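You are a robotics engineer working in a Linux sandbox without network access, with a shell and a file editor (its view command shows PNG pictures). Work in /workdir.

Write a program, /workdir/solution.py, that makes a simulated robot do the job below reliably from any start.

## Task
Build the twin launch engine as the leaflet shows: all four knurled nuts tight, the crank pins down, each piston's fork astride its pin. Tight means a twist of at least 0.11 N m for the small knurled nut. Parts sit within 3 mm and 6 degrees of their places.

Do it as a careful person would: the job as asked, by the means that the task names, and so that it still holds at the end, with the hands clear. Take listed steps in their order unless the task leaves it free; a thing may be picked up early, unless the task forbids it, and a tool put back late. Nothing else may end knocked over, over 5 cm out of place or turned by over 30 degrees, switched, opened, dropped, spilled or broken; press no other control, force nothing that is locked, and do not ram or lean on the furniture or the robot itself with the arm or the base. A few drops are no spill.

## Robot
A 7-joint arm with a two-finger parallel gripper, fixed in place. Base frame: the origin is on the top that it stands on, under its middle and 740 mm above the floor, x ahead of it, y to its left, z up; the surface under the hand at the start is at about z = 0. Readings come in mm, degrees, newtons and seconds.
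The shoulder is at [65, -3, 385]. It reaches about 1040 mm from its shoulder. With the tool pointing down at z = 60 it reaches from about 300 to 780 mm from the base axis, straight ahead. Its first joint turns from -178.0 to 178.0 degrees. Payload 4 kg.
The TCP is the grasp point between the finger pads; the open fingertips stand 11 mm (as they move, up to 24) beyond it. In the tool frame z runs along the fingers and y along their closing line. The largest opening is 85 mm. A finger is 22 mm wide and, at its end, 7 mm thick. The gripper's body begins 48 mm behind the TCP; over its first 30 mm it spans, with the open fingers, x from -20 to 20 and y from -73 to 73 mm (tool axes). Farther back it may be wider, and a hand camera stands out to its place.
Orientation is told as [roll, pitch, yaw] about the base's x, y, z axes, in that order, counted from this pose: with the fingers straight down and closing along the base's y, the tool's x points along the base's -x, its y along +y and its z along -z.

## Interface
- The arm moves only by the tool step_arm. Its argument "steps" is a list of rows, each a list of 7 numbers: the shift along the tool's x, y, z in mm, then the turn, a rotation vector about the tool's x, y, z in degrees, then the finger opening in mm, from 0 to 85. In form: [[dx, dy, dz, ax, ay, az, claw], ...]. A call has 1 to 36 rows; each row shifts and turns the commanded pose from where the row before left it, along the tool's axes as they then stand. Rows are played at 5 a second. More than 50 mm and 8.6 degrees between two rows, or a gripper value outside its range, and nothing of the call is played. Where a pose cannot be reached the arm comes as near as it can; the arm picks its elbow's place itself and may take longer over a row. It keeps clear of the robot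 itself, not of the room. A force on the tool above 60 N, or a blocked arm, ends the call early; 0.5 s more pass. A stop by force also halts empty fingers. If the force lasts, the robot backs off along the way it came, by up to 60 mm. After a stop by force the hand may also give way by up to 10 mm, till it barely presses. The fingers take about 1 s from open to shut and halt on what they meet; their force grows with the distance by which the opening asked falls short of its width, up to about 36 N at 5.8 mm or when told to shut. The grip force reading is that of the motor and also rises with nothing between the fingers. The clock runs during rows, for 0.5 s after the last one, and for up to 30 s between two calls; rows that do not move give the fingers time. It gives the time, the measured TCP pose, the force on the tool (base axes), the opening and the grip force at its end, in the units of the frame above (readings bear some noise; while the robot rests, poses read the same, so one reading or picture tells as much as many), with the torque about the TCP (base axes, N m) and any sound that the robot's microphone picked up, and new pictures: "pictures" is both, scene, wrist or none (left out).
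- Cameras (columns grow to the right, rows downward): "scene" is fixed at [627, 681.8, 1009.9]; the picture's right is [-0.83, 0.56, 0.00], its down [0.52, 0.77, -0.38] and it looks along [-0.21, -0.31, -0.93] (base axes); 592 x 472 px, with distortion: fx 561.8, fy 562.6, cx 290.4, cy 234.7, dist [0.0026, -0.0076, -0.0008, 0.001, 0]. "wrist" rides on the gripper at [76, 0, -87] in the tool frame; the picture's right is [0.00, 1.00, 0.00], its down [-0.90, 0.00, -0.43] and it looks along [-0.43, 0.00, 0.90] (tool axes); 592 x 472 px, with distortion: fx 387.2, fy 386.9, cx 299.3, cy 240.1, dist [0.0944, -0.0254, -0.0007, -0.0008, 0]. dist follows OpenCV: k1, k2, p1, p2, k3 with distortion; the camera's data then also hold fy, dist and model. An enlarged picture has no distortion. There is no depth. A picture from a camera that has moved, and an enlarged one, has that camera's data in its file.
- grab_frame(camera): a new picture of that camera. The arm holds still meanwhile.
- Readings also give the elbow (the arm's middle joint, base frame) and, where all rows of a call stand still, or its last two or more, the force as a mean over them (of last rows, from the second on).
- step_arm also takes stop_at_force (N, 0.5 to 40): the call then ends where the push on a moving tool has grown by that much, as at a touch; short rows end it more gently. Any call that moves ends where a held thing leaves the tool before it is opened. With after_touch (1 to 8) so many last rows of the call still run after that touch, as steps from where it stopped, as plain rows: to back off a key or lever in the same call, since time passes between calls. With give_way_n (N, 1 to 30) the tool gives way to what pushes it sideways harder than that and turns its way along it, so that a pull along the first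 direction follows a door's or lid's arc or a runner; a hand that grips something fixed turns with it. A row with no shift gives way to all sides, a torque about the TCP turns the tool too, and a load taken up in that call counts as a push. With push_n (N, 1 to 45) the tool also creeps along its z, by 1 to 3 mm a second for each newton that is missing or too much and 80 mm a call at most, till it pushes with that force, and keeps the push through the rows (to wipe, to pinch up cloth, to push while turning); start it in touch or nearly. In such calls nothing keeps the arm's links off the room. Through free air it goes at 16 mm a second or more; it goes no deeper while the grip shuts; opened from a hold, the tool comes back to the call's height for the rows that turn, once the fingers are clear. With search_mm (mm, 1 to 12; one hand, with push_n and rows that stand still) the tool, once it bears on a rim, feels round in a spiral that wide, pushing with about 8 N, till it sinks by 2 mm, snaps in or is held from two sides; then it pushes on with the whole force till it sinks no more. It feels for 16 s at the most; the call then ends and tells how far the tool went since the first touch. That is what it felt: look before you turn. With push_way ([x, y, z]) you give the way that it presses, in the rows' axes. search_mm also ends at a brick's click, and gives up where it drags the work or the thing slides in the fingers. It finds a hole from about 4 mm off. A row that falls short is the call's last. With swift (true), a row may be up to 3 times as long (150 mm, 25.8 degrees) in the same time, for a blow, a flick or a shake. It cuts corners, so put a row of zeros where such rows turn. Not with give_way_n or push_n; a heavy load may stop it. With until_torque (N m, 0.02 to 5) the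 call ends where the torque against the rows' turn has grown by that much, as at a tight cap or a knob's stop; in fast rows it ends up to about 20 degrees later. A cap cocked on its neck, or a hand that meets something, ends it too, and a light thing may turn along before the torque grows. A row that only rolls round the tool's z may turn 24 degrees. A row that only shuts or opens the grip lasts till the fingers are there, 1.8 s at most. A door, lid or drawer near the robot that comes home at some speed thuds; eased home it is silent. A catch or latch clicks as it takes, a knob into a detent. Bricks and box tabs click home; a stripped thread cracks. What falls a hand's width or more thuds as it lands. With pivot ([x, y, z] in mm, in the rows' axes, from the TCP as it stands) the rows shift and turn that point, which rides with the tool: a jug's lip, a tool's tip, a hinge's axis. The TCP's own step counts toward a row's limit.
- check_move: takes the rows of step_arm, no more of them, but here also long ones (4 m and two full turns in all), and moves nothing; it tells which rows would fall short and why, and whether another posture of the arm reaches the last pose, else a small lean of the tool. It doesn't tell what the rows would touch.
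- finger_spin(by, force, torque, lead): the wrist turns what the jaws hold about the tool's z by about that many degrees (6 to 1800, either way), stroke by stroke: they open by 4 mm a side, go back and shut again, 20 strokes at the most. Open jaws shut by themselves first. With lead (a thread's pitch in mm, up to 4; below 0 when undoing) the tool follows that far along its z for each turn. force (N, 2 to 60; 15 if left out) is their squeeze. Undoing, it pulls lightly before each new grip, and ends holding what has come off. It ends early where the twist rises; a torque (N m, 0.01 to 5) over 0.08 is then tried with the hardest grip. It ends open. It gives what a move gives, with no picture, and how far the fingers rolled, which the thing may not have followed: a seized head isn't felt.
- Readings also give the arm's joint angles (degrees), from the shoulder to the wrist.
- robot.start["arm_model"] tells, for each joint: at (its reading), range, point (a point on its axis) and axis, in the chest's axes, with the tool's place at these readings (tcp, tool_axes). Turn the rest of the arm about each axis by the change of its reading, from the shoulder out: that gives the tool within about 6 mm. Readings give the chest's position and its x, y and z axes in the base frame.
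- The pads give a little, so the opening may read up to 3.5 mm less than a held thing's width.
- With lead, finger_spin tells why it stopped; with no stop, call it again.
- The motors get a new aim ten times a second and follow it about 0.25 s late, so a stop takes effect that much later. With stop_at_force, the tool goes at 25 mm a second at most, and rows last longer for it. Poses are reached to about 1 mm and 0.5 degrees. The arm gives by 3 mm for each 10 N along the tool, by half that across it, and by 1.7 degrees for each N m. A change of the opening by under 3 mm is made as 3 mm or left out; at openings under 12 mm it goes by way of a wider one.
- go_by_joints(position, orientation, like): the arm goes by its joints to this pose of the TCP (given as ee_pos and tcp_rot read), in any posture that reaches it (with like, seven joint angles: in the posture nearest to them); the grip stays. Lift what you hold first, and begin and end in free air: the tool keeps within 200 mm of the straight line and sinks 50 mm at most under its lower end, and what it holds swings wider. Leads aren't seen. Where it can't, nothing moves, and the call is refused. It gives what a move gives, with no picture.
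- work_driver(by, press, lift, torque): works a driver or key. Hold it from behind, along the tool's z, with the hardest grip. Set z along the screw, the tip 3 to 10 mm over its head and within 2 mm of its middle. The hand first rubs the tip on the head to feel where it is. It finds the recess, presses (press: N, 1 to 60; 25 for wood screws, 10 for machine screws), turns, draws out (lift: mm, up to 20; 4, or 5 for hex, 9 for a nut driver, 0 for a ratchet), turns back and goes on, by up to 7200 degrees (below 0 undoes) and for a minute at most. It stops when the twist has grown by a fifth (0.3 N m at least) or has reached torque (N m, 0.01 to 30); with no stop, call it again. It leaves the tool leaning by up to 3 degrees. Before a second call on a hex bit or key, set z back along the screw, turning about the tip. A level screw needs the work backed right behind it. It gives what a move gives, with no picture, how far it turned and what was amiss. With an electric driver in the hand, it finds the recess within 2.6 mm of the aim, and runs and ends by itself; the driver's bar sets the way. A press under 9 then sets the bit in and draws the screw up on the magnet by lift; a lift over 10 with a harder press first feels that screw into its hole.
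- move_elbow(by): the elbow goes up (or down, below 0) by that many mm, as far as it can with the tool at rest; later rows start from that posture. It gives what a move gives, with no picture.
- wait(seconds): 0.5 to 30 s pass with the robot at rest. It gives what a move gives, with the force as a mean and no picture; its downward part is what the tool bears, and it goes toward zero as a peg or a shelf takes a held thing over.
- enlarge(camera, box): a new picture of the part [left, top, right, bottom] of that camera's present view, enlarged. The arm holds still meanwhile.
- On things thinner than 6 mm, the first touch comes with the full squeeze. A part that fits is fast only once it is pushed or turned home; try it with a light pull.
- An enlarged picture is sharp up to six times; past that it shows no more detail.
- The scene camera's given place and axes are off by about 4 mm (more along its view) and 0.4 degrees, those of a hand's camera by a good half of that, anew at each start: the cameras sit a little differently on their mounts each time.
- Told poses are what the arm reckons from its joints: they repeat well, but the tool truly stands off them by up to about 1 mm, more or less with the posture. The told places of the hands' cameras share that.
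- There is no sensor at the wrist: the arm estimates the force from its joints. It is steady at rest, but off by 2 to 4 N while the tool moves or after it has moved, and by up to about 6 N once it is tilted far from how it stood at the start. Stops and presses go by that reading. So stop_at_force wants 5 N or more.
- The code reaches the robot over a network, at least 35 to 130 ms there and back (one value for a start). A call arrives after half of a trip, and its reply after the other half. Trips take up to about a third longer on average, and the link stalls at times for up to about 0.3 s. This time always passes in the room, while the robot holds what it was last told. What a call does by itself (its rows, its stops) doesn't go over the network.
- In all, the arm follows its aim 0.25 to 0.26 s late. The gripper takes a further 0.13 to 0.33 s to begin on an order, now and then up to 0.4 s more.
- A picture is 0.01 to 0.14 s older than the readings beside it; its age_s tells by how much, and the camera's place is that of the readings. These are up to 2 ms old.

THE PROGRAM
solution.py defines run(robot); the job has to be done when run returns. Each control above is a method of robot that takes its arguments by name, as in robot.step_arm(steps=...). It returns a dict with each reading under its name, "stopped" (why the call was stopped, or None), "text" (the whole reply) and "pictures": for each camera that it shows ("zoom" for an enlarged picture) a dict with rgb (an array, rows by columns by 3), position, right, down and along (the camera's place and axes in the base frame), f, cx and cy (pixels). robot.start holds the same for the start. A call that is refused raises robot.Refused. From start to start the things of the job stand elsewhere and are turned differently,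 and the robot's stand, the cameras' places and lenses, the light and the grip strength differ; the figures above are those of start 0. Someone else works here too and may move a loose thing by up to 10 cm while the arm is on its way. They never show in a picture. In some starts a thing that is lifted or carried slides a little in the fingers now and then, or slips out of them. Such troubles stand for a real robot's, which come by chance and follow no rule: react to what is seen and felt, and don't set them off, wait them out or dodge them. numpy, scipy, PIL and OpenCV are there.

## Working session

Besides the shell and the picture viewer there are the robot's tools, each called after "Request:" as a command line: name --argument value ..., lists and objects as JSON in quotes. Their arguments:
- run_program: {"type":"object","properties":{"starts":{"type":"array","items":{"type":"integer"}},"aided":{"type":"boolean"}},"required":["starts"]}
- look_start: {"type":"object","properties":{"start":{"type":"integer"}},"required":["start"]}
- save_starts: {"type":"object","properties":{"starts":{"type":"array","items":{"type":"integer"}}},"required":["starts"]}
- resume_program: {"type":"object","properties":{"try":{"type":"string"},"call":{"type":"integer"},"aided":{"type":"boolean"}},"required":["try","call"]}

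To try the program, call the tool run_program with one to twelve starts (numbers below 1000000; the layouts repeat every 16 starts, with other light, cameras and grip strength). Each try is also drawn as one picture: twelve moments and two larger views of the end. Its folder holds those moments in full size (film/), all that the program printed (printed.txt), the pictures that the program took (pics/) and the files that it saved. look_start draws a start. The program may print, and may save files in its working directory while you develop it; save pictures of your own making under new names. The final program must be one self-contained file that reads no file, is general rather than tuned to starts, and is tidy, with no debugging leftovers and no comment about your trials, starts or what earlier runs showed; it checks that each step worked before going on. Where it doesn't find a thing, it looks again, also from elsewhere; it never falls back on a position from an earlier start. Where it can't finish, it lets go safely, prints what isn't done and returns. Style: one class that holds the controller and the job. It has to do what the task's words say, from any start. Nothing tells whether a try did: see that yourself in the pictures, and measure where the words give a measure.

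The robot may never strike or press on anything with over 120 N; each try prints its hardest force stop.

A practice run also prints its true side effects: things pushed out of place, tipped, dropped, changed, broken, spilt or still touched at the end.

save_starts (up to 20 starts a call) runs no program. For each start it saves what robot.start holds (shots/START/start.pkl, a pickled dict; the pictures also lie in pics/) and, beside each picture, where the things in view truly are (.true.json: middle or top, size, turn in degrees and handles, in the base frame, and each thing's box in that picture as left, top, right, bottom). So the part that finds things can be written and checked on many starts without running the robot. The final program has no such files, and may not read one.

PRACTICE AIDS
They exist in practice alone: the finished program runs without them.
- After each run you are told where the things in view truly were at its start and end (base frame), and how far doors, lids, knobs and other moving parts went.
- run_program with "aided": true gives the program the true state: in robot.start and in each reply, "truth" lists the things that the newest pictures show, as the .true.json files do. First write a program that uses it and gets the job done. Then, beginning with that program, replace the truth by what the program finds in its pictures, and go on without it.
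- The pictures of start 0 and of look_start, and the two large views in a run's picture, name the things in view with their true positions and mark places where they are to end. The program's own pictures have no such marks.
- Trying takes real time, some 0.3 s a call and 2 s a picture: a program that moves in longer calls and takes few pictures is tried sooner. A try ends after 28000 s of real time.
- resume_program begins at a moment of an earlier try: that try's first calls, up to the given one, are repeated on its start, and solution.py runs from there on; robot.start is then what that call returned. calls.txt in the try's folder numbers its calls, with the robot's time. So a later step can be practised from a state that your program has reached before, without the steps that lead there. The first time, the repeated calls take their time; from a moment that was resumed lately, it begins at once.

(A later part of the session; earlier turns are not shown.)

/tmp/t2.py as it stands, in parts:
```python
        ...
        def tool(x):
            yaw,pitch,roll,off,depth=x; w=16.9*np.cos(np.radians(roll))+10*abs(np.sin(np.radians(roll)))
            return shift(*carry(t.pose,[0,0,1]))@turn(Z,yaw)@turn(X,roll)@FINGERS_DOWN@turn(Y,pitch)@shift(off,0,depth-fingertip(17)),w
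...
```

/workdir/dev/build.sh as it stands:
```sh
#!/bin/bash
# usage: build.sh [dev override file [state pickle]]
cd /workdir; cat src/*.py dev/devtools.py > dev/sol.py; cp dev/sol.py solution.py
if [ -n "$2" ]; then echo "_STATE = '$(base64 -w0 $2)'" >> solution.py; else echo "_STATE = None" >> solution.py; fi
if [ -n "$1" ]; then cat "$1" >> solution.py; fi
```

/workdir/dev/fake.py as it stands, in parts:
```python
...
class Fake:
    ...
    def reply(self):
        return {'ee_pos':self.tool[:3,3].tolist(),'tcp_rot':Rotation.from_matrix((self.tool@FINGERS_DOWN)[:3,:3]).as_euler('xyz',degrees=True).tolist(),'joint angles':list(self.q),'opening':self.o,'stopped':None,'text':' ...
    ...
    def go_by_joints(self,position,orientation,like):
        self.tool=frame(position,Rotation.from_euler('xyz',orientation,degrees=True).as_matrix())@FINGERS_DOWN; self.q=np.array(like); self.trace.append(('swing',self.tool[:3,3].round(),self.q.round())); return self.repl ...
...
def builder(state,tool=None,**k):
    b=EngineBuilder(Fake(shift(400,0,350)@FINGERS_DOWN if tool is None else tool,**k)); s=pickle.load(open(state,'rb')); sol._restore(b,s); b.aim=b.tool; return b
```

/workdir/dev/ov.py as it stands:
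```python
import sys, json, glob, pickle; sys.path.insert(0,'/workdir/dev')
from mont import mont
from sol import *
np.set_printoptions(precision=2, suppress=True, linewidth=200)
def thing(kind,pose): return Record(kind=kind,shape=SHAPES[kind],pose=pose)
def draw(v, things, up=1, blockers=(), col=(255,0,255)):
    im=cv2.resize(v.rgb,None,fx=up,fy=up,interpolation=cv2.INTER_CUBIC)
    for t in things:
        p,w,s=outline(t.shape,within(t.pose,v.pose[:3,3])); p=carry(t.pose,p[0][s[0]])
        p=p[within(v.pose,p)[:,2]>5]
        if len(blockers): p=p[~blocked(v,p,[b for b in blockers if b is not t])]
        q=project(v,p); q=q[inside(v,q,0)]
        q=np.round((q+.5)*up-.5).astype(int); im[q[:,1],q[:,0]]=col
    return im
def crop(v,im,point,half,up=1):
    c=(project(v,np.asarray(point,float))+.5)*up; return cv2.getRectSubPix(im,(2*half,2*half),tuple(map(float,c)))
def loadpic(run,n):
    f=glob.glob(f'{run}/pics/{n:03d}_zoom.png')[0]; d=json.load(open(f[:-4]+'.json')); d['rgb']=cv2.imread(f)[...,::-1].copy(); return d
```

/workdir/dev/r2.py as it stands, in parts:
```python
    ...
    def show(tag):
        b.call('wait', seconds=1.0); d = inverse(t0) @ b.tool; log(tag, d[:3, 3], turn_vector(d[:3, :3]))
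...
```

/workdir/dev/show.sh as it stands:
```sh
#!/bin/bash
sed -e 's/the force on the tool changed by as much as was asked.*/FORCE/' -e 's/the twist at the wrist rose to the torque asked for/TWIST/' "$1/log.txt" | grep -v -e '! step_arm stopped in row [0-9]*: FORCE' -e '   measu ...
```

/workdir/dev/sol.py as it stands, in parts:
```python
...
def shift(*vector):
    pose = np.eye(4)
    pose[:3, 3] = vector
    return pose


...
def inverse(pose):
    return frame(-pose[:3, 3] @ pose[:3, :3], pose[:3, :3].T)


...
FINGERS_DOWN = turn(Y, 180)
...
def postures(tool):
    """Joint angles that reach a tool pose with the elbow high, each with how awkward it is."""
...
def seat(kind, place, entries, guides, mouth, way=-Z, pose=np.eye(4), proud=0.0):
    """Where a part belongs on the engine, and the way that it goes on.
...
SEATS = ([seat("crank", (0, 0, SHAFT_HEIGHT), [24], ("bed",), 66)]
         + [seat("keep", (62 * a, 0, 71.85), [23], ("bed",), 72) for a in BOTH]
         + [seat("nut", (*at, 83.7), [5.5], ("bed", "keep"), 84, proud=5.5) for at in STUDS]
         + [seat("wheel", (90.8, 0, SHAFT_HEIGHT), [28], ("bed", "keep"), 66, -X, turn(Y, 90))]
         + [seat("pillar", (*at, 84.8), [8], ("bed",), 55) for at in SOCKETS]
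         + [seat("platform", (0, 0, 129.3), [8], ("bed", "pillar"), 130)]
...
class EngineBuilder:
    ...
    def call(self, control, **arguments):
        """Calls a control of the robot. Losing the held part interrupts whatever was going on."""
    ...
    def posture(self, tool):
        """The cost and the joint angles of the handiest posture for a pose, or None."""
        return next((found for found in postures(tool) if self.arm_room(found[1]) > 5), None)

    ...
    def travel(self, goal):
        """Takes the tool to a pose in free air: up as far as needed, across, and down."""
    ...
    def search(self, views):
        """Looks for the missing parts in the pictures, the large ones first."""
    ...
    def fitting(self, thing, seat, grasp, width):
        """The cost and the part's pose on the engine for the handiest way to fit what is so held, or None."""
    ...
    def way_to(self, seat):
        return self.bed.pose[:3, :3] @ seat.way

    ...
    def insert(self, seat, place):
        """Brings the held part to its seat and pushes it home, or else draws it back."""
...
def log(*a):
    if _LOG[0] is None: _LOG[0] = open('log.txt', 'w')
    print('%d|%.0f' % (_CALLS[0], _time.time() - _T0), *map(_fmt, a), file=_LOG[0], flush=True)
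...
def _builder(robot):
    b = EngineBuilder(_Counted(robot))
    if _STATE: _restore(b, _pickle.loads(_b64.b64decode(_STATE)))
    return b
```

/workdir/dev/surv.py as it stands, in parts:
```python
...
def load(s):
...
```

```bash
cd /workdir; for s in 0 2 4 5 7 8 10 12; do echo "#### $s"; grep -E 'TROUBLE|END|slip|misplaced|refused' runs/032_start$s/log.txt | cut -c1-150; done
```

```text
#### 0
88|169 TROUBLE the crank does not sit right
123|196 TROUBLE the crank does not sit right
158|227 TROUBLE the crank does not sit right
193|253 TROUBLE the crank does not sit right
228|281 TROUBLE the crank does not sit right
263|314 TROUBLE the crank does not sit right
298|345 TROUBLE the crank does not sit right
299|346 END 0
#### 2
361|539    ! refused go_by_joints it found no way there; nothing moved
362|540    ! refused go_by_joints it found no way there; nothing moved
363|541    ! refused go_by_joints it found no way there; nothing moved
364|541    ! refused go_by_joints it found no way there; nothing moved
365|542    ! refused go_by_joints it found no way there; nothing moved
366|543    ! refused go_by_joints it found no way there; nothing moved
367|543    ! refused go_by_joints it found no way there; nothing moved
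368|544    ! refused go_by_joints it found no way there; nothing moved
368|544 TROUBLE the arm found no free way
368|545    ! refused go_by_joints it found no way there; nothing moved
368|546    ! refused go_by_joints it found no way there; nothing moved
368|546    ! refused go_by_joints it found no way there; nothing moved
368|546    ! refused go_by_joints it found no way there; nothing moved
368|547    ! refused go_by_joints it found no way there; nothing moved
368|547    ! refused go_by_joints it found no way there; nothing moved
368|547    ! refused go_by_joints it found no way there; nothing moved
368|548    ! refused go_by_joints it found no way there; nothing moved
368|548 TROUBLE the arm found no free way
368|549    ! refused go_by_joints it found no way there; nothing moved
368|549    ! refused go_by_joints it found no way there; nothing moved
368|549    ! refused go_by_joints it found no way there; nothing moved
368|549    ! refused go_by_joints it found no way there; nothing moved
368|550    ! refused go_by_joints it found no way there; nothing moved
368|550    ! refused go_by_joints it found no way there; nothing moved
368|550    ! refused go_by_joints it found no way there; nothing moved
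368|551    ! refused go_by_joints it found no way there; nothing moved
368|551 TROUBLE the arm found no free way
368|551    ! refused go_by_joints it found no way there; nothing moved
368|552    ! refused go_by_joints it found no way there; nothing moved
368|552    ! refused go_by_joints it found no way there; nothing moved
368|552    ! refused go_by_joints it found no way there; nothing moved
368|552    ! refused go_by_joints it found no way there; nothing moved
368|553    ! refused go_by_joints it found no way there; nothing moved
368|553    ! refused go_by_joints it found no way there; nothing moved
368|553    ! refused go_by_joints it found no way there; nothing moved
368|553 TROUBLE the arm found no free way
368|554    ! refused go_by_joints it found no way there; nothing moved
368|555    ! refused go_by_joints it found no way there; nothing moved
368|555    ! refused go_by_joints it found no way there; nothing moved
368|555    ! refused go_by_joints it found no way there; nothing moved
368|555    ! refused go_by_joints it found no way there; nothing moved
368|556    ! refused go_by_joints it found no way there; nothing moved
368|556    ! refused go_by_joints it found no way there; nothing moved
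368|557    ! refused go_by_joints it found no way there; nothing moved
368|557 TROUBLE the arm found no free way
368|558    ! refused go_by_joints it found no way there; nothing moved
368|558    ! refused go_by_joints it found no way there; nothing moved
368|558    ! refused go_by_joints it found no way there; nothing moved
368|558    ! refused go_by_joints it found no way there; nothing moved
368|558    ! refused go_by_joints it found no way there; nothing moved
368|559    ! refused go_by_joints it found no way there; nothing moved
368|559    ! refused go_by_joints it found no way there; nothing moved
368|559    ! refused go_by_joints it found no way there; nothing moved
368|559 TROUBLE the arm found no free way
368|560    ! refused go_by_joints it found no way there; nothing moved
368|560    ! refused go_by_joints it found no way there; nothing moved
368|561    ! refused go_by_joints it found no way there; nothing moved
368|561    ! refused go_by_joints it found no way there; nothing moved
368|561    ! refused go_by_joints it found no way there; nothing moved
368|562    ! refused go_by_joints it found no way there; nothing moved
368|562    ! refused go_by_joints it found no way there; nothing moved
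368|562    ! refused go_by_joints it found no way there; nothing moved
368|562 TROUBLE the arm found no free way
368|563    ! refused go_by_joints it found no way there; nothing moved
368|563    ! refused go_by_joints it found no way there; nothing moved
368|564    ! refused go_by_joints it found no way there; nothing moved
368|564    ! refused go_by_joints it found no way there; nothing moved
368|564    ! refused go_by_joints it found no way there; nothing moved
368|564    ! refused go_by_joints it found no way there; nothing moved
368|564    ! refused go_by_joints it found no way there; nothing moved
368|565    ! refused go_by_joints it found no way there; nothing moved
368|565 TROUBLE the arm found no free way
368|565    ! refused go_by_joints it found no way there; nothing moved
368|566    ! refused go_by_joints it found no way there; nothing moved
368|566    ! refused go_by_joints it found no way there; nothing moved
368|566    ! refused go_by_joints it found no way there; nothing moved
368|566    ! refused go_by_joints it found no way there; nothing moved
368|567    ! refused go_by_joints it found no way there; nothing moved
368|567    ! refused go_by_joints it found no way there; nothing moved
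368|567    ! refused go_by_joints it found no way there; nothing moved
368|567 TROUBLE the arm found no free way
368|568    ! refused go_by_joints it found no way there; nothing moved
368|568    ! refused go_by_joints it found no way there; nothing moved
368|568    ! refused go_by_joints it found no way there; nothing moved
368|569    ! refused go_by_joints it found no way there; nothing moved
368|569    ! refused go_by_joints it found no way there; nothing moved
368|569    ! refused go_by_joints it found no way there; nothing moved
368|570    ! refused go_by_joints it found no way there; nothing moved
368|570    ! refused go_by_joints it found no way there; nothing moved
368|570 TROUBLE the arm found no free way
374|580 END 5
#### 4
113|190    ! refused go_by_joints it found no way there; nothing moved
114|191    ! refused go_by_joints it found no way there; nothing moved
115|192    ! refused go_by_joints it found no way there; nothing moved
116|192    ! refused go_by_joints it found no way there; nothing moved
117|193    ! refused go_by_joints it found no way there; nothing moved
118|194    ! refused go_by_joints it found no way there; nothing moved
119|195    ! refused go_by_joints it found no way there; nothing moved
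120|196    ! refused go_by_joints it found no way there; nothing moved
120|196 TROUBLE the arm found no free way
120|197    ! refused go_by_joints it found no way there; nothing moved
120|197    ! refused go_by_joints it found no way there; nothing moved
120|197    ! refused go_by_joints it found no way there; nothing moved
120|197    ! refused go_by_joints it found no way there; nothing moved
120|197    ! refused go_by_joints it found no way there; nothing moved
120|198    ! refused go_by_joints it found no way there; nothing moved
120|198    ! refused go_by_joints it found no way there; nothing moved
120|198    ! refused go_by_joints it found no way there; nothing moved
120|198 TROUBLE the arm found no free way
120|199    ! refused go_by_joints it found no way there; nothing moved
120|199    ! refused go_by_joints it found no way there; nothing moved
120|199    ! refused go_by_joints it found no way there; nothing moved
120|199    ! refused go_by_joints it found no way there; nothing moved
120|200    ! refused go_by_joints it found no way there; nothing moved
120|200    ! refused go_by_joints it found no way there; nothing moved
120|200    ! refused go_by_joints it found no way there; nothing moved
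120|201    ! refused go_by_joints it found no way there; nothing moved
120|201 TROUBLE the arm found no free way
162|252 TROUBLE the keep did not go home
256|344    ! refused go_by_joints it found no way there; nothing moved
257|345    ! refused go_by_joints it found no way there; nothing moved
258|346    ! refused go_by_joints it found no way there; nothing moved
259|347    ! refused go_by_joints it found no way there; nothing moved
260|348    ! refused go_by_joints it found no way there; nothing moved
261|349    ! refused go_by_joints it found no way there; nothing moved
261|349    ! refused go_by_joints it found no way there; nothing moved
261|349 TROUBLE the arm found no free way
261|349    ! refused go_by_joints it found no way there; nothing moved
261|350    ! refused go_by_joints it found no way there; nothing moved
261|350    ! refused go_by_joints it found no way there; nothing moved
261|350    ! refused go_by_joints it found no way there; nothing moved
261|350    ! refused go_by_joints it found no way there; nothing moved
261|351    ! refused go_by_joints it found no way there; nothing moved
261|351    ! refused go_by_joints it found no way there; nothing moved
261|351    ! refused go_by_joints it found no way there; nothing moved
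261|351 TROUBLE the arm found no free way
261|352    ! refused go_by_joints it found no way there; nothing moved
261|352    ! refused go_by_joints it found no way there; nothing moved
261|352    ! refused go_by_joints it found no way there; nothing moved
261|352    ! refused go_by_joints it found no way there; nothing moved
261|353    ! refused go_by_joints it found no way there; nothing moved
261|353    ! refused go_by_joints it found no way there; nothing moved
261|353    ! refused go_by_joints it found no way there; nothing moved
261|354    ! refused go_by_joints it found no way there; nothing moved
261|354 TROUBLE the arm found no free way
261|355    ! refused go_by_joints it found no way there; nothing moved
261|355    ! refused go_by_joints it found no way there; nothing moved
306|397 TROUBLE the keep does not sit right
376|458 TROUBLE the nut did not go home
1052|1344 TROUBLE the piston did not go home
1210|1501 misplaced (piston)
1211|1502 END 19
#### 5
155|202    ! refused go_by_joints it found no way there; nothing moved
156|203    ! refused go_by_joints it found no way there; nothing moved
157|204    ! refused go_by_joints it found no way there; nothing moved
158|205    ! refused go_by_joints it found no way there; nothing moved
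159|206    ! refused go_by_joints it found no way there; nothing moved
159|206 TROUBLE the arm found no free way
159|206    ! refused go_by_joints it found no way there; nothing moved
159|206    ! refused go_by_joints it found no way there; nothing moved
159|207    ! refused go_by_joints it found no way there; nothing moved
159|207    ! refused go_by_joints it found no way there; nothing moved
159|207    ! refused go_by_joints it found no way there; nothing moved
159|207    ! refused go_by_joints it found no way there; nothing moved
159|208    ! refused go_by_joints it found no way there; nothing moved
159|208 TROUBLE the arm found no free way
159|208    ! refused go_by_joints it found no way there; nothing moved
159|209    ! refused go_by_joints it found no way there; nothing moved
159|209    ! refused go_by_joints it found no way there; nothing moved
159|209    ! refused go_by_joints it found no way there; nothing moved
159|209    ! refused go_by_joints it found no way there; nothing moved
159|210    ! refused go_by_joints it found no way there; nothing moved
159|210    ! refused go_by_joints it found no way there; nothing moved
159|210 TROUBLE the arm found no free way
159|211    ! refused go_by_joints it found no way there; nothing moved
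159|212    ! refused go_by_joints it found no way there; nothing moved
159|212    ! refused go_by_joints it found no way there; nothing moved
159|212    ! refused go_by_joints it found no way there; nothing moved
159|213    ! refused go_by_joints it found no way there; nothing moved
831|1068 TROUBLE the arm found no free way
831|1069 TROUBLE the arm found no free way
831|1069 TROUBLE the arm found no free way
831|1070 TROUBLE the arm found no free way
831|1070 TROUBLE the arm found no free way
831|1071 TROUBLE the arm found no free way
831|1071 TROUBLE the arm found no free way
831|1072 TROUBLE the arm found no free way
831|1072 TROUBLE the arm found no free way
831|1073 TROUBLE the arm found no free way
835|1078 END 13
#### 7
405|646    ! refused go_by_joints it found no way there; nothing moved
463|765 TROUBLE the wheel is no longer where it was
901|1168    ! refused go_by_joints it found no way there; nothing moved
902|1168    ! refused go_by_joints it found no way there; nothing moved
903|1169    ! refused go_by_joints it found no way there; nothing moved
904|1171    ! refused go_by_joints it found no way there; nothing moved
904|1171 TROUBLE the arm found no free way
904|1172    ! refused go_by_joints it found no way there; nothing moved
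904|1172    ! refused go_by_joints it found no way there; nothing moved
904|1172    ! refused go_by_joints it found no way there; nothing moved
904|1173    ! refused go_by_joints it found no way there; nothing moved
904|1173 TROUBLE the arm found no free way
904|1174    ! refused go_by_joints it found no way there; nothing moved
904|1174    ! refused go_by_joints it found no way there; nothing moved
904|1175    ! refused go_by_joints it found no way there; nothing moved
904|1175    ! refused go_by_joints it found no way there; nothing moved
904|1175 TROUBLE the arm found no free way
904|1176    ! refused go_by_joints it found no way there; nothing moved
904|1177    ! refused go_by_joints it found no way there; nothing moved
904|1177    ! refused go_by_joints it found no way there; nothing moved
904|1177    ! refused go_by_joints it found no way there; nothing moved
904|1177    ! refused go_by_joints it found no way there; nothing moved
904|1178    ! refused go_by_joints it found no way there; nothing moved
904|1178    ! refused go_by_joints it found no way there; nothing moved
904|1179    ! refused go_by_joints it found no way there; nothing moved
904|1179 TROUBLE the arm found no free way
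904|1180    ! refused go_by_joints it found no way there; nothing moved
904|1180    ! refused go_by_joints it found no way there; nothing moved
904|1180    ! refused go_by_joints it found no way there; nothing moved
904|1181    ! refused go_by_joints it found no way there; nothing moved
904|1181 TROUBLE the arm found no free way
904|1182    ! refused go_by_joints it found no way there; nothing moved
904|1182    ! refused go_by_joints it found no way there; nothing moved
904|1182    ! refused go_by_joints it found no way there; nothing moved
904|1183    ! refused go_by_joints it found no way there; nothing moved
904|1183 TROUBLE the arm found no free way
904|1184    ! refused go_by_joints it found no way there; nothing moved
904|1184    ! refused go_by_joints it found no way there; nothing moved
904|1184    ! refused go_by_joints it found no way there; nothing moved
904|1185    ! refused go_by_joints it found no way there; nothing moved
904|1185 TROUBLE the arm found no free way
904|1185    ! refused go_by_joints it found no way there; nothing moved
904|1185    ! refused go_by_joints it found no way there; nothing moved
904|1186    ! refused go_by_joints it found no way there; nothing moved
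904|1186    ! refused go_by_joints it found no way there; nothing moved
904|1186    ! refused go_by_joints it found no way there; nothing moved
904|1186    ! refused go_by_joints it found no way there; nothing moved
904|1187    ! refused go_by_joints it found no way there; nothing moved
904|1187    ! refused go_by_joints it found no way there; nothing moved
904|1187 TROUBLE the arm found no free way
904|1188    ! refused go_by_joints it found no way there; nothing moved
904|1188    ! refused go_by_joints it found no way there; nothing moved
904|1188    ! refused go_by_joints it found no way there; nothing moved
904|1189    ! refused go_by_joints it found no way there; nothing moved
904|1189    ! refused go_by_joints it found no way there; nothing moved
904|1189    ! refused go_by_joints it found no way there; nothing moved
904|1189    ! refused go_by_joints it found no way there; nothing moved
904|1190    ! refused go_by_joints it found no way there; nothing moved
904|1190 TROUBLE the arm found no free way
904|1191    ! refused go_by_joints it found no way there; nothing moved
904|1191    ! refused go_by_joints it found no way there; nothing moved
904|1191    ! refused go_by_joints it found no way there; nothing moved
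904|1191    ! refused go_by_joints it found no way there; nothing moved
904|1192    ! refused go_by_joints it found no way there; nothing moved
904|1192    ! refused go_by_joints it found no way there; nothing moved
904|1192    ! refused go_by_joints it found no way there; nothing moved
904|1193    ! refused go_by_joints it found no way there; nothing moved
904|1193 TROUBLE the arm found no free way
910|1204 END 17
#### 8
88|158 TROUBLE the crank does not sit right
124|189 TROUBLE the crank does not sit right
160|222 TROUBLE the crank does not sit right
196|258 TROUBLE the crank does not sit right
232|292 TROUBLE the crank does not sit right
268|331 TROUBLE the crank does not sit right
304|367 TROUBLE the crank does not sit right
305|368 END 0
#### 10
941|1283    ! refused go_by_joints it found no way there; nothing moved
942|1284    ! refused go_by_joints it found no way there; nothing moved
943|1284    ! refused go_by_joints it found no way there; nothing moved
944|1285    ! refused go_by_joints it found no way there; nothing moved
944|1285 TROUBLE the arm found no free way
944|1286    ! refused go_by_joints it found no way there; nothing moved
944|1287    ! refused go_by_joints it found no way there; nothing moved
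944|1287    ! refused go_by_joints it found no way there; nothing moved
944|1287    ! refused go_by_joints it found no way there; nothing moved
944|1287 TROUBLE the arm found no free way
944|1288    ! refused go_by_joints it found no way there; nothing moved
944|1288    ! refused go_by_joints it found no way there; nothing moved
944|1289    ! refused go_by_joints it found no way there; nothing moved
944|1289    ! refused go_by_joints it found no way there; nothing moved
944|1289 TROUBLE the arm found no free way
944|1290    ! refused go_by_joints it found no way there; nothing moved
944|1290    ! refused go_by_joints it found no way there; nothing moved
944|1290    ! refused go_by_joints it found no way there; nothing moved
944|1291    ! refused go_by_joints it found no way there; nothing moved
944|1291    ! refused go_by_joints it found no way there; nothing moved
944|1291    ! refused go_by_joints it found no way there; nothing moved
944|1292    ! refused go_by_joints it found no way there; nothing moved
944|1292    ! refused go_by_joints it found no way there; nothing moved
944|1292 TROUBLE the arm found no free way
944|1293    ! refused go_by_joints it found no way there; nothing moved
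944|1294    ! refused go_by_joints it found no way there; nothing moved
944|1294    ! refused go_by_joints it found no way there; nothing moved
944|1294    ! refused go_by_joints it found no way there; nothing moved
944|1294 TROUBLE the arm found no free way
944|1295    ! refused go_by_joints it found no way there; nothing moved
944|1295    ! refused go_by_joints it found no way there; nothing moved
944|1296    ! refused go_by_joints it found no way there; nothing moved
944|1296    ! refused go_by_joints it found no way there; nothing moved
944|1296 TROUBLE the arm found no free way
944|1297    ! refused go_by_joints it found no way there; nothing moved
944|1297    ! refused go_by_joints it found no way there; nothing moved
944|1297    ! refused go_by_joints it found no way there; nothing moved
944|1298    ! refused go_by_joints it found no way there; nothing moved
944|1298 TROUBLE the arm found no free way
944|1298    ! refused go_by_joints it found no way there; nothing moved
944|1298    ! refused go_by_joints it found no way there; nothing moved
944|1299    ! refused go_by_joints it found no way there; nothing moved
944|1299    ! refused go_by_joints it found no way there; nothing moved
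944|1299    ! refused go_by_joints it found no way there; nothing moved
944|1299    ! refused go_by_joints it found no way there; nothing moved
944|1300    ! refused go_by_joints it found no way there; nothing moved
944|1300    ! refused go_by_joints it found no way there; nothing moved
944|1300 TROUBLE the arm found no free way
944|1301    ! refused go_by_joints it found no way there; nothing moved
944|1301    ! refused go_by_joints it found no way there; nothing moved
944|1301    ! refused go_by_joints it found no way there; nothing moved
944|1302    ! refused go_by_joints it found no way there; nothing moved
944|1302    ! refused go_by_joints it found no way there; nothing moved
944|1302    ! refused go_by_joints it found no way there; nothing moved
944|1303    ! refused go_by_joints it found no way there; nothing moved
944|1303    ! refused go_by_joints it found no way there; nothing moved
944|1303 TROUBLE the arm found no free way
944|1303    ! refused go_by_joints it found no way there; nothing moved
944|1304    ! refused go_by_joints it found no way there; nothing moved
944|1304    ! refused go_by_joints it found no way there; nothing moved
944|1304    ! refused go_by_joints it found no way there; nothing moved
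944|1305    ! refused go_by_joints it found no way there; nothing moved
944|1305    ! refused go_by_joints it found no way there; nothing moved
944|1305    ! refused go_by_joints it found no way there; nothing moved
944|1306    ! refused go_by_joints it found no way there; nothing moved
944|1306 TROUBLE the arm found no free way
950|1316 END 17
#### 12
209|287 TROUBLE the nut is no longer where it was
1047|1292 misplaced (piston keep)
1048|1293 END 19
```

```bash
cd /workdir && dev/show.sh runs/032_start0 | grep -v found | head -60
```

```text
20|24 kit 0.48 [425.3 270.3 -0.06] [-1.27 -0.59 -3.08] [0.05 0.20 0.06]
51|130 == seat crank [0.00 0.00 66.0]
58|142 inspect crank 2 [-46.8 -141.1 22.2] 90.05 0.48 0.89 (0.83 0.63)
58|147 plan (5.45 True 10 22 2.90)
63|151   pre 0.45 0.89 [-0.55 -0.61 0.00]
65|152   closed 10.10 10 35.50
68|154   hand 10.10 0.46 1.00 (0 0 0) [2.09 0.09 -0.65] [0.00 0.77 0.03]
73|159   hand 9.80 0.52 1.00 (0 0 0) [0.06 -0.14 0.05] [-0.00 0.02 0.05]
74|159   guide 0.63 142.52 [-0.50 0.11 0.00]
77|161   hand 9.80 0.52 0.98 (0 0 0) [-0.10 0.01 0.07] [0.00 -0.03 0.01]
78|161   guide 0.62 116.20 [-0.35 0.02 0.00]
82|165   stop [0.43 -0.02 -1.23] (-1.70 -0.90 -1.40)
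83|166   home crank 1.02 [0.53 -0.02 -1.03] (-4.30 -1.40 7.70)
88|169   guide 0.59 247.44 [-0.72 -0.31 0.00]
88|169   sits 0.58 0.70 [0.29 0.03 0.38] 4.55 74.28
88|169 TROUBLE the crank does not sit right
88|169 == seat crank [0.00 0.00 66.0]
95|176 inspect crank 2 [-0.22 -0.12 66.6] 89.97 0.61 0.60 (0.60 1.38)
95|179 plan (1.83 True 19.80 26.80 0.64)
100|182   pre 0.52 0.67 [0.37 0.04 0.00]
102|184   closed 19.50 19.80 34.90
105|186   hand 19.50 0.56 0.84 (0 0 0) [0.15 -0.02 -0.08] [0.20 -0.04 -0.02]
109|188   hand 19.50 0.56 0.84 (0 0 0) [0.03 0.02 -0.03] [0.23 0.03 -0.01]
110|188   guide 0.52 842.14 [0.12 -0.02 0.00]
113|190   hand 19.50 0.57 0.83 (0 0 0) [-0.00 -0.01 0.00] [0.12 0.01 0.01]
114|191   guide 0.52 821.19 [0.33 -0.33 0.00]
118|194   stop [-0.07 -0.01 -0.68] (-0.30 -1.00 -1.70)
118|194   home crank 0.68 [-0.07 -0.01 -0.68] (-0.30 -1.00 -1.70)
123|196   guide 0.49 886.17 [0.06 0.07 0.00]
123|196   sits 0.55 0.69 [-0.11 -0.22 0.50] 4.47 74.68
123|196 TROUBLE the crank does not sit right
123|196 == seat crank [0.00 0.00 66.0]
130|205 inspect crank 2 [0.14 -0.09 66.1] 89.86 0.55 0.69 (0.48 0.07)
130|207 plan (1.90 True 19.80 26.80 0.43)
135|211   pre 0.52 0.69 [0.10 0.13 0.00]
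137|213   closed 19.50 19.80 35.70
140|215   hand 19.50 0.57 0.83 (0 0 0) [0.33 0.00 -0.84] [0.04 0.17 0.07]
144|217   hand 19.50 0.56 0.84 (0 0 0) [0.02 0.02 -0.02] [-0.00 0.03 -0.01]
145|218   guide 0.52 842.72 [0.12 -0.12 0.00]
148|220   hand 19.50 0.57 0.83 (0 0 0) [-0.01 -0.00 0.02] [0.01 -0.00 0.01]
149|221   guide 0.50 816.90 [0.12 -0.16 0.00]
153|224   stop [0.48 0.21 -0.30] (-2.60 -1.00 -2.20)
153|224   home crank 0.30 [0.48 0.21 -0.30] (-2.60 -1.00 -2.20)
158|227   guide 0.50 889.28 [0.04 0.15 0.00]
158|227   sits 0.54 0.70 [-0.52 -0.08 0.37] 4.53 75.05
158|227 TROUBLE the crank does not sit right
158|227 == seat crank [0.00 0.00 66.0]
165|233 inspect crank 2 [-0.18 -0.18 66.3] 89.86 0.55 0.68 (0.34 0.33)
165|234 plan (1.82 True 19.80 26.80 0.39)
170|239   pre 0.54 0.68 [0.10 -0.17 0.00]
172|241   closed 19.50 19.80 36.10
175|243   hand 19.50 0.57 0.83 (0 0 0) [0.22 0.00 -0.85] [0.01 0.13 -0.05]
179|245   hand 19.50 0.57 0.83 (0 0 0) [0.02 0.01 -0.02] [0.05 0.03 -0.01]
180|246   guide 0.53 840.10 [0.03 0.35 0.00]
183|247   hand 19.50 0.57 0.83 (0 0 0) [-0.01 -0.00 0.02] [-0.04 -0.01 0.02]
184|248   guide 0.50 816.52 [0.02 -0.02 0.00]
188|251   stop [0.27 0.08 -0.87] (-1.50 -1.40 -1.60)
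188|251   home crank 0.87 [0.27 0.08 -0.87] (-1.50 -1.40 -1.60)
193|253   guide 0.48 887.61 [0.11 0.27 0.00]
193|253   sits 0.54 0.71 [-0.49 -0.18 0.55] 4.61 75.78
```

```bash
cd /workdir && cat > dev/show.sh <<'E'
#!/bin/bash
# show.sh RUN [from call] [to call] [width]
sed -e 's/the force on the tool changed by as much as was asked.*/FORCE/' -e 's/the twist at the wrist rose to the torque asked for/TWIST/' "$1/log.txt" | grep -v -e '! step_arm stopped in row [0-9]*: FORCE' -e '   measure (' -e '   level ' -e ' found [a-z]* \[' | awk -F'|' -v a=${2:-0} -v b=${3:-99999} '$1>=a && $1<=b' | sed -e 's/|[0-9]* / /' | uniq -f1 | cut -c1-${4:-150}
E
cat > dev/sum.sh <<'E'
#!/bin/bash
for d in /workdir/runs/$1_start*; do echo "## $(basename $d): $(grep -E 'TROUBLE|END|slip |misplaced|refused|park|sound|Traceback' $d/log.txt | sed -e 's/|[0-9]* */ /' -e 's/! refused go_by_joints.*/REF/' -e 's/TROUBLE the //' | uniq -f1 | cut -c1-70 | head -${2:-14} | tr '\n' ';')"; done
E
chmod +x dev/*.sh; dev/show.sh runs/032_start4 1000 1300; dev/show.sh runs/032_start2 345 368; dev/show.sh runs/032_start5 810 832;  dev/show.sh runs/032_start7 890 904 | head; grep -E '^(35[5-9]|36[0-2])\b' runs/032_start2/calls.txt | cut -c1-330
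```

```text
1001   hand 36.80 0.62 0.67 (0 0 0) [0.03 0.02 -0.01] [-0.02 0.02 -0.00]
1002   guide 0.61 320.09 [-0.48 -0.77 0.00]
1006   stop [0.80 -0.25 -1.76] (0.20 0.90 0.70)
1007   home cylinder 1.76 [0.41 -0.14 -1.76] (1.70 0.60 7.00)
1012   guide 0.60 357.47 [-0.23 -0.67 0.00]
1012   sits 0.60 0.66 [-0.23 -0.40 2.02] 2.08 0.20
1012 == seat piston [-24.0 0.00 48.0]
1019 inspect piston 2 [194.7 48.9 11.76] 0.02 0.62 0.85 (1.32 4.74)
1019 plan (1.02 True 8 20 0.02)
1024   pre 0.57 0.88 [-0.31 -0.30 0.00]
1026   closed 8.00 8 44.80
1029   hand 8.00 0.57 0.81 (0 0 0) [1.02 0.20 -1.83] [0.12 -0.22 0.41]
1034   hand 8.00 0.54 0.78 (0 0 0) [0.26 -0.04 0.27] [0.03 0.20 0.51]
1035   guide 0.46 1433.17 [0.40 -0.41 0.00]
1038   hand 8.00 0.53 0.77 (0 0 0) [0.07 -0.12 0.14] [0.05 0.08 0.33]
1039   guide 0.45 1426.20 [0.52 -0.48 0.00]
1044   hand 8.00 0.65 0.89 (0 0 0) [0.05 -0.12 -0.69] [0.06 -0.13 0.00]
1045   guide 0.47 964.11 [0.26 -0.47 0.00]
1049   stop [0.69 -0.47 -2.88] (-0.20 1.10 1.80)
1050   home piston 2.67 [-0.25 0.28 -2.67] (-0.40 0.70 10.60)
1052 TROUBLE the piston did not go home
1052 == seat piston [-24.0 0.00 48.0]
1057   hand 8.00 0.55 0.78 (0 0 0) [1.51 -0.16 0.48] [0.05 0.70 0.58]
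1058   guide 0.46 1412.89 [0.25 -0.53 0.00]
1061   hand 8.00 0.54 0.80 (0 0 0) [-0.09 -0.16 0.02] [0.09 -0.04 0.27]
1062   guide 0.45 1420.80 [0.32 -0.65 0.00]
1067   hand 8.00 0.65 0.89 (0 0 0) [0.21 0.02 -0.22] [0.01 0.07 -0.00]
1068   guide 0.48 972.03 [0.34 -0.36 0.00]
1072   stop [1.26 -0.24 -2.07] (-2.20 1.10 1.50)
1073   home piston 1.75 [0.08 -0.79 -1.76] (-1.90 1.10 9.40)
1078   guide 0.46 1142.48 [0.19 -0.38 0.00]
1078   sits 0.58 0.70 [-0.84 0.50 2.02] 2.17 0.62
1078 == seat piston [24.0 0.00 48.0]
1085 inspect piston 2 [284.9 48.5 11.78] 0.02 0.63 0.85 (1.68 3.84)
1085 plan (1.38 True 8 20 0.02)
1090   pre 0.57 0.92 [-0.08 -0.28 0.00]
1092   closed 8.00 8 44.30
1095   hand 8.00 0.57 0.74 (0 0 0) [0.71 -0.03 -2.03] [0.23 -0.16 0.65]
1100   hand 8.00 0.55 0.69 (0 0 0) [0.11 -0.05 0.07] [0.03 0.08 0.09]
1101   guide 0.49 1087.28 [0.39 -0.52 0.00]
1104   hand 8.00 0.54 0.63 (0 0 0) [0.03 -0.08 0.04] [0.05 0.03 -0.12]
1105   guide 0.48 1090.99 [0.40 -0.52 0.00]
1110   hand 8.00 0.66 0.88 (0 0 0) [0.09 0.04 0.30] [-0.02 0.12 0.00]
1111   guide 0.48 987.64 [0.19 -0.43 0.00]
1115   stop [0.67 -0.02 -1.71] (-0.90 2.10 1.40)
1116   home piston 1.71 [0.54 -0.73 -1.71] (-1.50 1.70 7.90)
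1121   guide 0.46 993.45 [0.13 -0.62 0.00]
1121   sits 0.58 0.69 [-0.07 0.62 1.97] 2.00 0.64
1121 == seat head [-24.0 0.00 172.3]
1132 inspect head 2 [47.2 112.3 12.11] 0.00 0.60 0.91 (0.62 0.38)
1132 plan (2.40 True 18 30 0.00)
1138   pre 0.56 0.94 [-0.62 -0.11 0.00]
1140   closed 18.00 18 44.80
1143   hand 18.00 0.60 0.92 (0 0 0) [0.08 0.44 -0.06] [0.42 0.40 -0.00]
1148   hand 18.00 0.57 0.94 (0 0 0) [-0.01 0.02 0.00] [-0.19 -0.02 0.00]
1149   guide 0.43 1383.47 [-0.06 -0.68 0.00]
1152   hand 18.00 0.57 0.94 (0 0 0) [0.02 -0.00 -0.04] [0.07 -0.05 -0.00]
1153   guide 0.44 1320.67 [-0.07 -0.63 0.00]
1157   home head 0.93 [0.62 -0.08 -0.94] (-1.60 1.00 6.00)
1162   guide 0.46 1215.01 [-0.11 -0.63 0.00]
1162   sits 0.56 0.94 [0.03 -0.37 0.62] 0.70 0.29
1162 == seat head [24.0 0.00 172.3]
1170 inspect head 2 [348.8 35.8 11.98] 0.00 0.63 0.92 (1.07 0.56)
1170 plan (2.81 True 18 30 0.00)
1176   pre 0.54 0.95 [-0.37 0.44 0.00]
1178   closed 17.50 18 44.60
1181   hand 17.50 0.56 0.96 (0 0 0) [0.15 0.41 -0.71] [0.44 0.27 -0.00]
1186   hand 17.50 0.58 0.95 (0 0 0) [-0.02 -0.00 0.19] [-0.05 0.16 0.00]
1187   guide 0.45 1372.56 [-0.16 -0.61 0.00]
1190   hand 17.50 0.58 0.96 (0 0 0) [-0.03 -0.02 0.02] [0.12 -0.07 -0.00]
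1191   guide 0.45 1340.54 [-0.17 -0.65 0.00]
1195   home head 0.52 [0.74 -0.31 -0.53] (-1.60 1.70 5.80)
1200   guide 0.44 1243.59 [-0.12 -0.81 0.00]
1200   sits 0.55 0.91 [0.12 -0.38 0.37] 0.53 0.13
1210   last pillar 0.67 155.50 1.04 0.67
1210   last pillar 0.56 138.50 1.07 0.55
1210   last pillar 0.60 90.05 1.95 1.28
1210   last pillar 0.65 172.57 0.78 0.47
1210   last piston 0.44 191.43 1.97 0.78
1210   last piston 0.43 248.51 1.56 9.00
1210   last platform 0.61 1206.64 1.44 0.39
1210   last crank 0.47 581.41 0.53 2.61
1210   last wheel 0.54 1651.01 0.77 0.07
1210   last cylinder 0.48 1146.61 1.80 0.77
1210   last cylinder 0.47 1359.87 1.90 0.72
1210   last keep 0.47 385.49 1.31 0.31
1210   last keep 0.55 296.12 1.00 4.00
1210   last head 0.50 1118.81 2.31 0.35
1210   last head 0.51 1249.83 2.32 0.54
1210   last nut 0.60 165.93 0.78 0.85
1210   last nut 0.54 213.89 1.05 0.46
1210   last nut 0.60 194.48 0.97 0.45
1210   last nut 0.58 213.81 0.93 0.61
1210 misplaced (piston)
1211 END 19
349 inspect nut 2 [-351.1 87.4 18.13] 0.00 0.55 0.99 (0.71 1.51)
349 plan (2.27 True 16.90 28.90 0.00)
355   pre 0.58 0.99 [-0.24 0.67 -0.00]
357   closed 16.70 16.90 36.00
360   hand 16.70 0.63 0.98 (0 0 0) [-0.05 0.23 -0.27] [0.04 0.52 -0.00]
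361    ! refused go_by_joints it found no way there; nothing moved
368 TROUBLE the arm found no free way
368 == seat nut [62.0 -21.0 83.7]
368    ! refused go_by_joints it found no way there; nothing moved
368 TROUBLE the arm found no free way
368 == seat nut [62.0 -21.0 83.7]
368    ! refused go_by_joints it found no way there; nothing moved
368 TROUBLE the arm found no free way
368 == seat nut [62.0 -21.0 83.7]
368   park [-295.0 -115.2 40.6] 0.53
368    ! refused go_by_joints it found no way there; nothing moved
368 TROUBLE the arm found no free way
368 == seat nut [62.0 -21.0 83.7]
368    ! refused go_by_joints it found no way there; nothing moved
368 TROUBLE the arm found no free way
368 == seat nut [62.0 -21.0 83.7]
368    ! refused go_by_joints it found no way there; nothing moved
368 TROUBLE the arm found no free way
368 == seat nut [62.0 -21.0 83.7]
368    ! refused go_by_joints it found no way there; nothing moved
368 TROUBLE the arm found no free way
368   park [-295.0 -115.2 40.6] 0.53
368    ! refused go_by_joints it found no way there; nothing moved
368 TROUBLE the arm found no free way
368   park [-295.0 -115.2 40.6] 0.53
368    ! refused go_by_joints it found no way there; nothing moved
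368 TROUBLE the arm found no free way
368   park [-295.0 -115.2 40.6] 0.53
368    ! refused go_by_joints it found no way there; nothing moved
368 TROUBLE the arm found no free way
810   guide 0.50 520.60 [0.18 0.28 -0.00]
810   sits 0.74 0.87 [-0.50 -0.60 0.96] 1.23 0.24
810 == seat cylinder [-24.0 0.00 127.3]
820 inspect cylinder 2 [192.7 137.8 19.69] 90.01 0.61 0.66 (1.37 0.25)
820 plan (6.41 True 37 49 3.69)
826   pre 0.66 0.60 [-0.01 -0.70 0.00]
828   closed 36.70 37 29.30
831   hand 36.70 0.73 0.56 (0 0 0) [0.64 -0.23 -0.37] [0.00 0.25 0.09]
831 TROUBLE the arm found no free way
831 == seat cylinder [-24.0 0.00 127.3]
831 TROUBLE the arm found no free way
831 == seat cylinder [-24.0 0.00 127.3]
831 TROUBLE the arm found no free way
831 == seat cylinder [-24.0 0.00 127.3]
831   park [289.2 -85.2 44.4] 89.75
831 TROUBLE the arm found no free way
831 == seat cylinder [-24.0 0.00 127.3]
831 TROUBLE the arm found no free way
831 == seat cylinder [-24.0 0.00 127.3]
831 TROUBLE the arm found no free way
831 == seat cylinder [-24.0 0.00 127.3]
831 TROUBLE the arm found no free way
831   park [289.2 -85.2 44.4] 89.75
831 TROUBLE the arm found no free way
831   park [289.2 -85.2 44.4] 89.75
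831 TROUBLE the arm found no free way
831   park [289.2 -85.2 44.4] 89.75
831 TROUBLE the arm found no free way
895   pre 0.59 0.93 [-0.06 0.18 0.00]
897   closed 17.90 18 19.30
900   hand 17.90 0.62 0.94 (0 0 0) [0.57 0.33 -0.60] [0.13 -0.09 0.00]
901    ! refused go_by_joints it found no way there; nothing moved
904 TROUBLE the arm found no free way
904 == seat head [-24.0 0.00 172.3]
904    ! refused go_by_joints it found no way there; nothing moved
904 TROUBLE the arm found no free way
904 == seat head [-24.0 0.00 172.3]
904    ! refused go_by_joints it found no way there; nothing moved
355 715.9 s enlarge
356 717.4 s step_arm
357 719.1 s step_arm
358 721.3 s step_arm
359 722.4 s wait
360 722.4 s enlarge
361 724.4 s step_arm
362 725.5 s step_arm
```

```bash
cd /workdir && dev/show.sh runs/032_start4 95 165 | uniq -f1 | grep -v refused | head -40; sed -n 108,118p runs/032_start4/calls.txt; ls runs/032_start4/state* | head -12 | tr '\n' ' '; cat > /tmp/st.py <<'E'
import re,glob,sys,collections,numpy as np
H=collections.defaultdict(list); S=collections.defaultdict(list)
for f in sorted(glob.glob('/workdir/runs/%s_start*/log.txt'%sys.argv[1])):
    k=None
    for l in open(f):
        m=re.search(r'== seat (\w+)',l)
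        if m: k=m[1]
        m=re.search(r'home \w+ (\S+)',l)
        if m: H[k].append(float(m[1]))
        m=re.search(r'sits \S+ \S+ \[(\S+) (\S+) (\S+)\] (\S+) (\S+)',l)
        if m: S[k].append(float(m[3]))
for k in H: print(k,'home',np.round(np.percentile(H[k],[0,10,50,90,100]),1),'sits z',np.round(np.percentile(S[k],[0,10,50,90,100]),1),len(H[k]))
E
python3 /tmp/st.py 032
```

```text
102 inspect keep 2 [-337.3 -114.3 18.82] 0.00 0.61 0.71 (1.04 2.43)
102 plan (5.80 True 57.70 69.70 30.00)
107   pre 0.72 0.67 [-0.21 -0.14 0.00]
109   closed 58.00 57.70 43.90
112   hand 58.00 0.73 0.79 (0 0 0) [-0.80 0.27 0.51] [0.05 -4.93 -0.08]
120 TROUBLE the arm found no free way
120 == seat keep [-62.0 0.00 71.8]
120 TROUBLE the arm found no free way
120 == seat keep [-62.0 0.00 71.8]
120 TROUBLE the arm found no free way
120 == seat keep [-62.0 0.00 71.8]
120   park [248.3 -127.2 37.6] 0.07
124   hand 58.00 0.71 0.75 (0 0 0) [-0.36 0.29 0.68] [0.00 0.36 0.04]
128 == seat keep [-62.0 0.00 71.8]
137 inspect keep 2 [243.8 -129.6 18.58] 0.00 0.63 0.92 (0.98 0.47)
137 plan (2.60 True 15.70 27.70 0.00)
141   pre 0.70 0.93 [0.72 0.70 0.00]
143   closed 16.00 15.70 44.70
146   hand 16.00 0.68 0.98 (0 0 0) [-0.55 0.52 1.64] [-0.08 -0.80 -0.39]
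151   hand 16.00 0.71 0.99 (0 0 0) [0.57 0.02 -0.69] [-0.13 0.52 0.02]
152   guide 0.45 665.98 [-0.16 0.07 0.00]
155   hand 16.00 0.68 0.96 (0 0 0) [1.31 0.05 -1.84] [0.15 1.71 0.21]
156   guide 0.45 623.27 [-0.29 0.08 0.00]
160   stop [0.60 0.20 -3.68] (0.90 1.60 4.20)
161   home keep 3.66 [0.67 0.13 -3.68] (-0.30 1.60 13.40)
162 TROUBLE the keep did not go home
162 == seat keep [-62.0 0.00 71.8]
162   park [240.7 -148.2 40.7] 1.44
108 210.5 s step_arm
109 212.3 s step_arm
110 214.4 s step_arm
111 215.5 s wait
112 215.6 s enlarge
113 217.3 s step_arm
114 218.3 s step_arm
115 219.4 s step_arm
116 220.7 s step_arm
117 222.0 s step_arm
118 223.2 s step_arm
runs/032_start4/state_0051.pkl runs/032_start4/state_0094.pkl runs/032_start4/state_0120.pkl runs/032_start4/state_0128.pkl runs/032_start4/state_0162.pkl runs/032_start4/state_0171.pkl runs/032_start4/state_0206.pkl runs/032_start4/state_0235.pkl runs/032_start4/state_0261.pkl runs/032_start4/state_0269.pkl runs/032_start4/state_0306.pkl runs/032_start4/state_0341.pkl crank home [-0.2  0.3  0.8  1.3  1.5] sits z [-0.1  0.   0.5  1.2  1.3] 20
keep home [0.1 0.5 1.  1.9 3.7] sits z [0.2 0.3 1.  2.5 2.9] 14
nut home [-0.8 -0.7 -0.1  0.6  1. ] sits z [5.  5.3 5.8 6.2 6.6] 22
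wheel home [-0.3 -0.3 -0.2  0.1  0.3] sits z [-0.3 -0.1  0.3  0.5  0.6] 5
pillar home [0.2 0.4 1.5 2.1 2.2] sits z [-0.2  0.2  1.4  1.8  2.1] 20
platform home [0.3 0.5 1.  1.1 1.2] sits z [0.1 0.3 0.8 1.  1. ] 5
cylinder home [0.3 0.9 1.7 1.9 2. ] sits z [0.4 1.1 1.9 2.1 2.2] 8
piston home [1.2 1.3 1.8 2.2 2.7] sits z [1.2 1.3 1.6 2.  2. ] 9
head home [0.5 0.6 0.9 1.  1. ] sits z [0.2 0.2 0.4 0.5 0.6] 4
```

```bash
cd /workdir && export OMP_NUM_THREADS=1 && cat > /tmp/t4.py <<'E'
import sys; sys.path.insert(0,'/workdir/dev')
from fake import *
for run,st,k in (('4','0120',1),('4','0261',2),('2','0368',5),('7','0904',17),('10','0944',17),('5','0159',2),('5','0831',13)):
    f=f'/workdir/runs/032_start{run}/state_{st}.pkl'; s=pickle.load(open(f,'rb'))
    b=builder(f,s['aim'] if postures(s['aim']) else None); b.opening=b.width; seat=SEATS[k]
    ch=b.fitting(b.held,seat,b.grasp,b.width)
    goal=shift(*-b.way_to(seat)*(seat.entries[0]+12))@b.bed.pose@ch[1]@inverse(b.grasp)
    print(run,st,'aim',s['aim'][:3,3].round(),[q.round() for _,q in postures(s['aim'])[:1]],'goal',goal[:3,3].round(),b.posture(goal)[1].round())
    print('   ',b.travel(goal),b.robot.trace)
E
python3 /tmp/t4.py
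```

```text
4 0120 aim [ 821. -180.  480.] [array([-12.,  51.,   0.,  20.,   3.,  79.,  -6.])] goal [603. -79. 126.] [  6.  47.   0. 112. -85. -27.  39.]
  slip 85.00 0 [-62.0 0.01 130.4]Traceback (most recent call last):
  File "/tmp/t4.py", line 9, in <module>
    print('   ',b.travel(goal),b.robot.trace)
                ~~~~~~~~^^^^^^
  File "/workdir/dev/sol.py", line 1093, in travel
    if self.swing(over, last):
       ~~~~~~~~~~^^^^^^^^^^^^
  File "/workdir/dev/sol.py", line 1064, in swing
    reply = self.call("go_by_joints", position=goal[:3, 3].tolist(), orientation=angles.tolist(),
                      like=joints.tolist())
  File "/workdir/dev/sol.py", line 973, in call
    self.lose(self.held, "slipped out of the fingers")
    ~~~~~~~~~^^^^^^^^^^^^^^^^^^^^^^^^^^^^^^^^^^^^^^^^^
  File "/workdir/dev/sol.py", line 1245, in lose
    raise InterruptedError(f"the {thing.kind} {how}")
InterruptedError: the keep slipped out of the fingers
```

```bash
cd /workdir && export OMP_NUM_THREADS=1 && sed -i 's/b.opening=b.width;/b.opening=b.robot.o=b.width;/' /tmp/t4.py && python3 /tmp/t4.py
```

```text
4 0120 aim [ 821. -180.  480.] [array([-12.,  51.,   0.,  20.,   3.,  79.,  -6.])] goal [603. -79. 126.] [  6.  47.   0. 112. -85. -27.  39.]
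    True [('swing', array([603., -79., 150.]), array([  6.,  44.,   0., 112., -92., -26.,  46.])), ('step', array([603., -79., 126.]))]
4 0261 aim [358. 156. 400.] [array([ -0.,  38., -31.,  75.,  -4., 111., -32.])] goal [506.  17. 124.] [ 20.  42.   0. 123. -94. -26.  33.]
    True [('swing', array([506.,  17., 150.]), array([  20.,   38.,   -0.,  123., -103.,  -26.,   43.])), ('step', array([506.,  17., 124.]))]
2 0368 aim [332. -25. 480.] [array([-5., -6., -0., 98.,  0., 87., 68.])] goal [441. 388. 129.] [45. 50. -0. 84.  0. 46. -1.]
    True [('swing', array([441., 388., 150.]), array([45., 48., -0., 84.,  0., 49., -1.])), ('step', array([441., 388., 129.]))]
7 0904 aim [300. 153. 480.] [array([112., -13.,  64.,  97.,  11.,  89., 155.])] goal [472. -20. 248.] [ -3.  25.   0. 107.   0.  48.   3.]
    True [('swing', array([472., -20., 290.]), array([ -3.,  21.,   0., 103.,   0.,  56.,   3.])), ('step', array([472., -20., 247.]))]
10 0944 aim [324. -63. 480.] [array([-15.,  -8.,  -0., 100.,  -1.,  85.,  65.])] goal [514. -56. 246.] [-6. 40. -0. 81.  2. 75.  5.]
    True [('swing', array([514., -56., 290.]), array([-6., 38., -0., 77.,  2., 81.,  5.])), ('step', array([514., -56., 246.]))]
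5 0159 aim [683. 447. 400.] [array([  26.,   59.,    0.,   20.,  -24.,   84., -127.])] goal [314. 443. 129.] [67. 65. -0. 57. 11. 87. 20.]
    True [('swing', array([314., 443., 150.]), array([67., 63., -0., 56., 11., 88., 20.])), ('step', array([314., 443., 129.]))]
5 0831 aim [183. 240.  56.] [array([ 25.,  58., -49., 138., -86., -37., -62.])] goal [388. 413. 188.] [  77.   79.   -0.  129.  -51. -108.  -21.]
    True [('step', array([183., 240., 290.])), ('swing', array([388., 413., 290.]), array([  77.,   61.,   -0.,  138.,  -49., -103.,  -14.])), ('step', array([388., 413., 188.]))]
```

```bash
cd /workdir && cat > dev/r2.py <<'E'


def run(robot):
    b = _builder(robot)
    log('joints', b.joints, b.tool[:3, 3], [q for _, q in postures(b.tool)][:2])
    log(b.reply['text'][:900])
    seat = SEATS[1]
    ch = b.fitting(b.held, seat, b.grasp, b.width)
    goal = shift(0, 0, 150) @ b.bed.pose @ ch[1] @ inverse(b.grasp)
    angles = Rotation.from_matrix((goal @ FINGERS_DOWN)[:3, :3]).as_euler("xyz", degrees=True)
    here = b.aim
    for name, kw in [('nolike', {})] + [('like%s' % q.round(), dict(like=q.tolist())) for _, q in postures(goal)]:
        try:
            r = b.call('go_by_joints', position=goal[:3, 3].tolist(), orientation=angles.tolist(), **kw)
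            log(name, 'ok', b.joints); break
        except robot.Refused as e:
            log(name, 'no')
    log(robot.start.get('arm_model'))
E
dev/build.sh dev/r2.py runs/032_start4/state_0120.pkl; sed -n 119,123p runs/032_start4/calls.txt
```

```text
119 224.7 s step_arm
120 226.5 s step_arm
121 237.6 s go_by_joints
122 239.1 s step_arm
123 240.2 s wait
```

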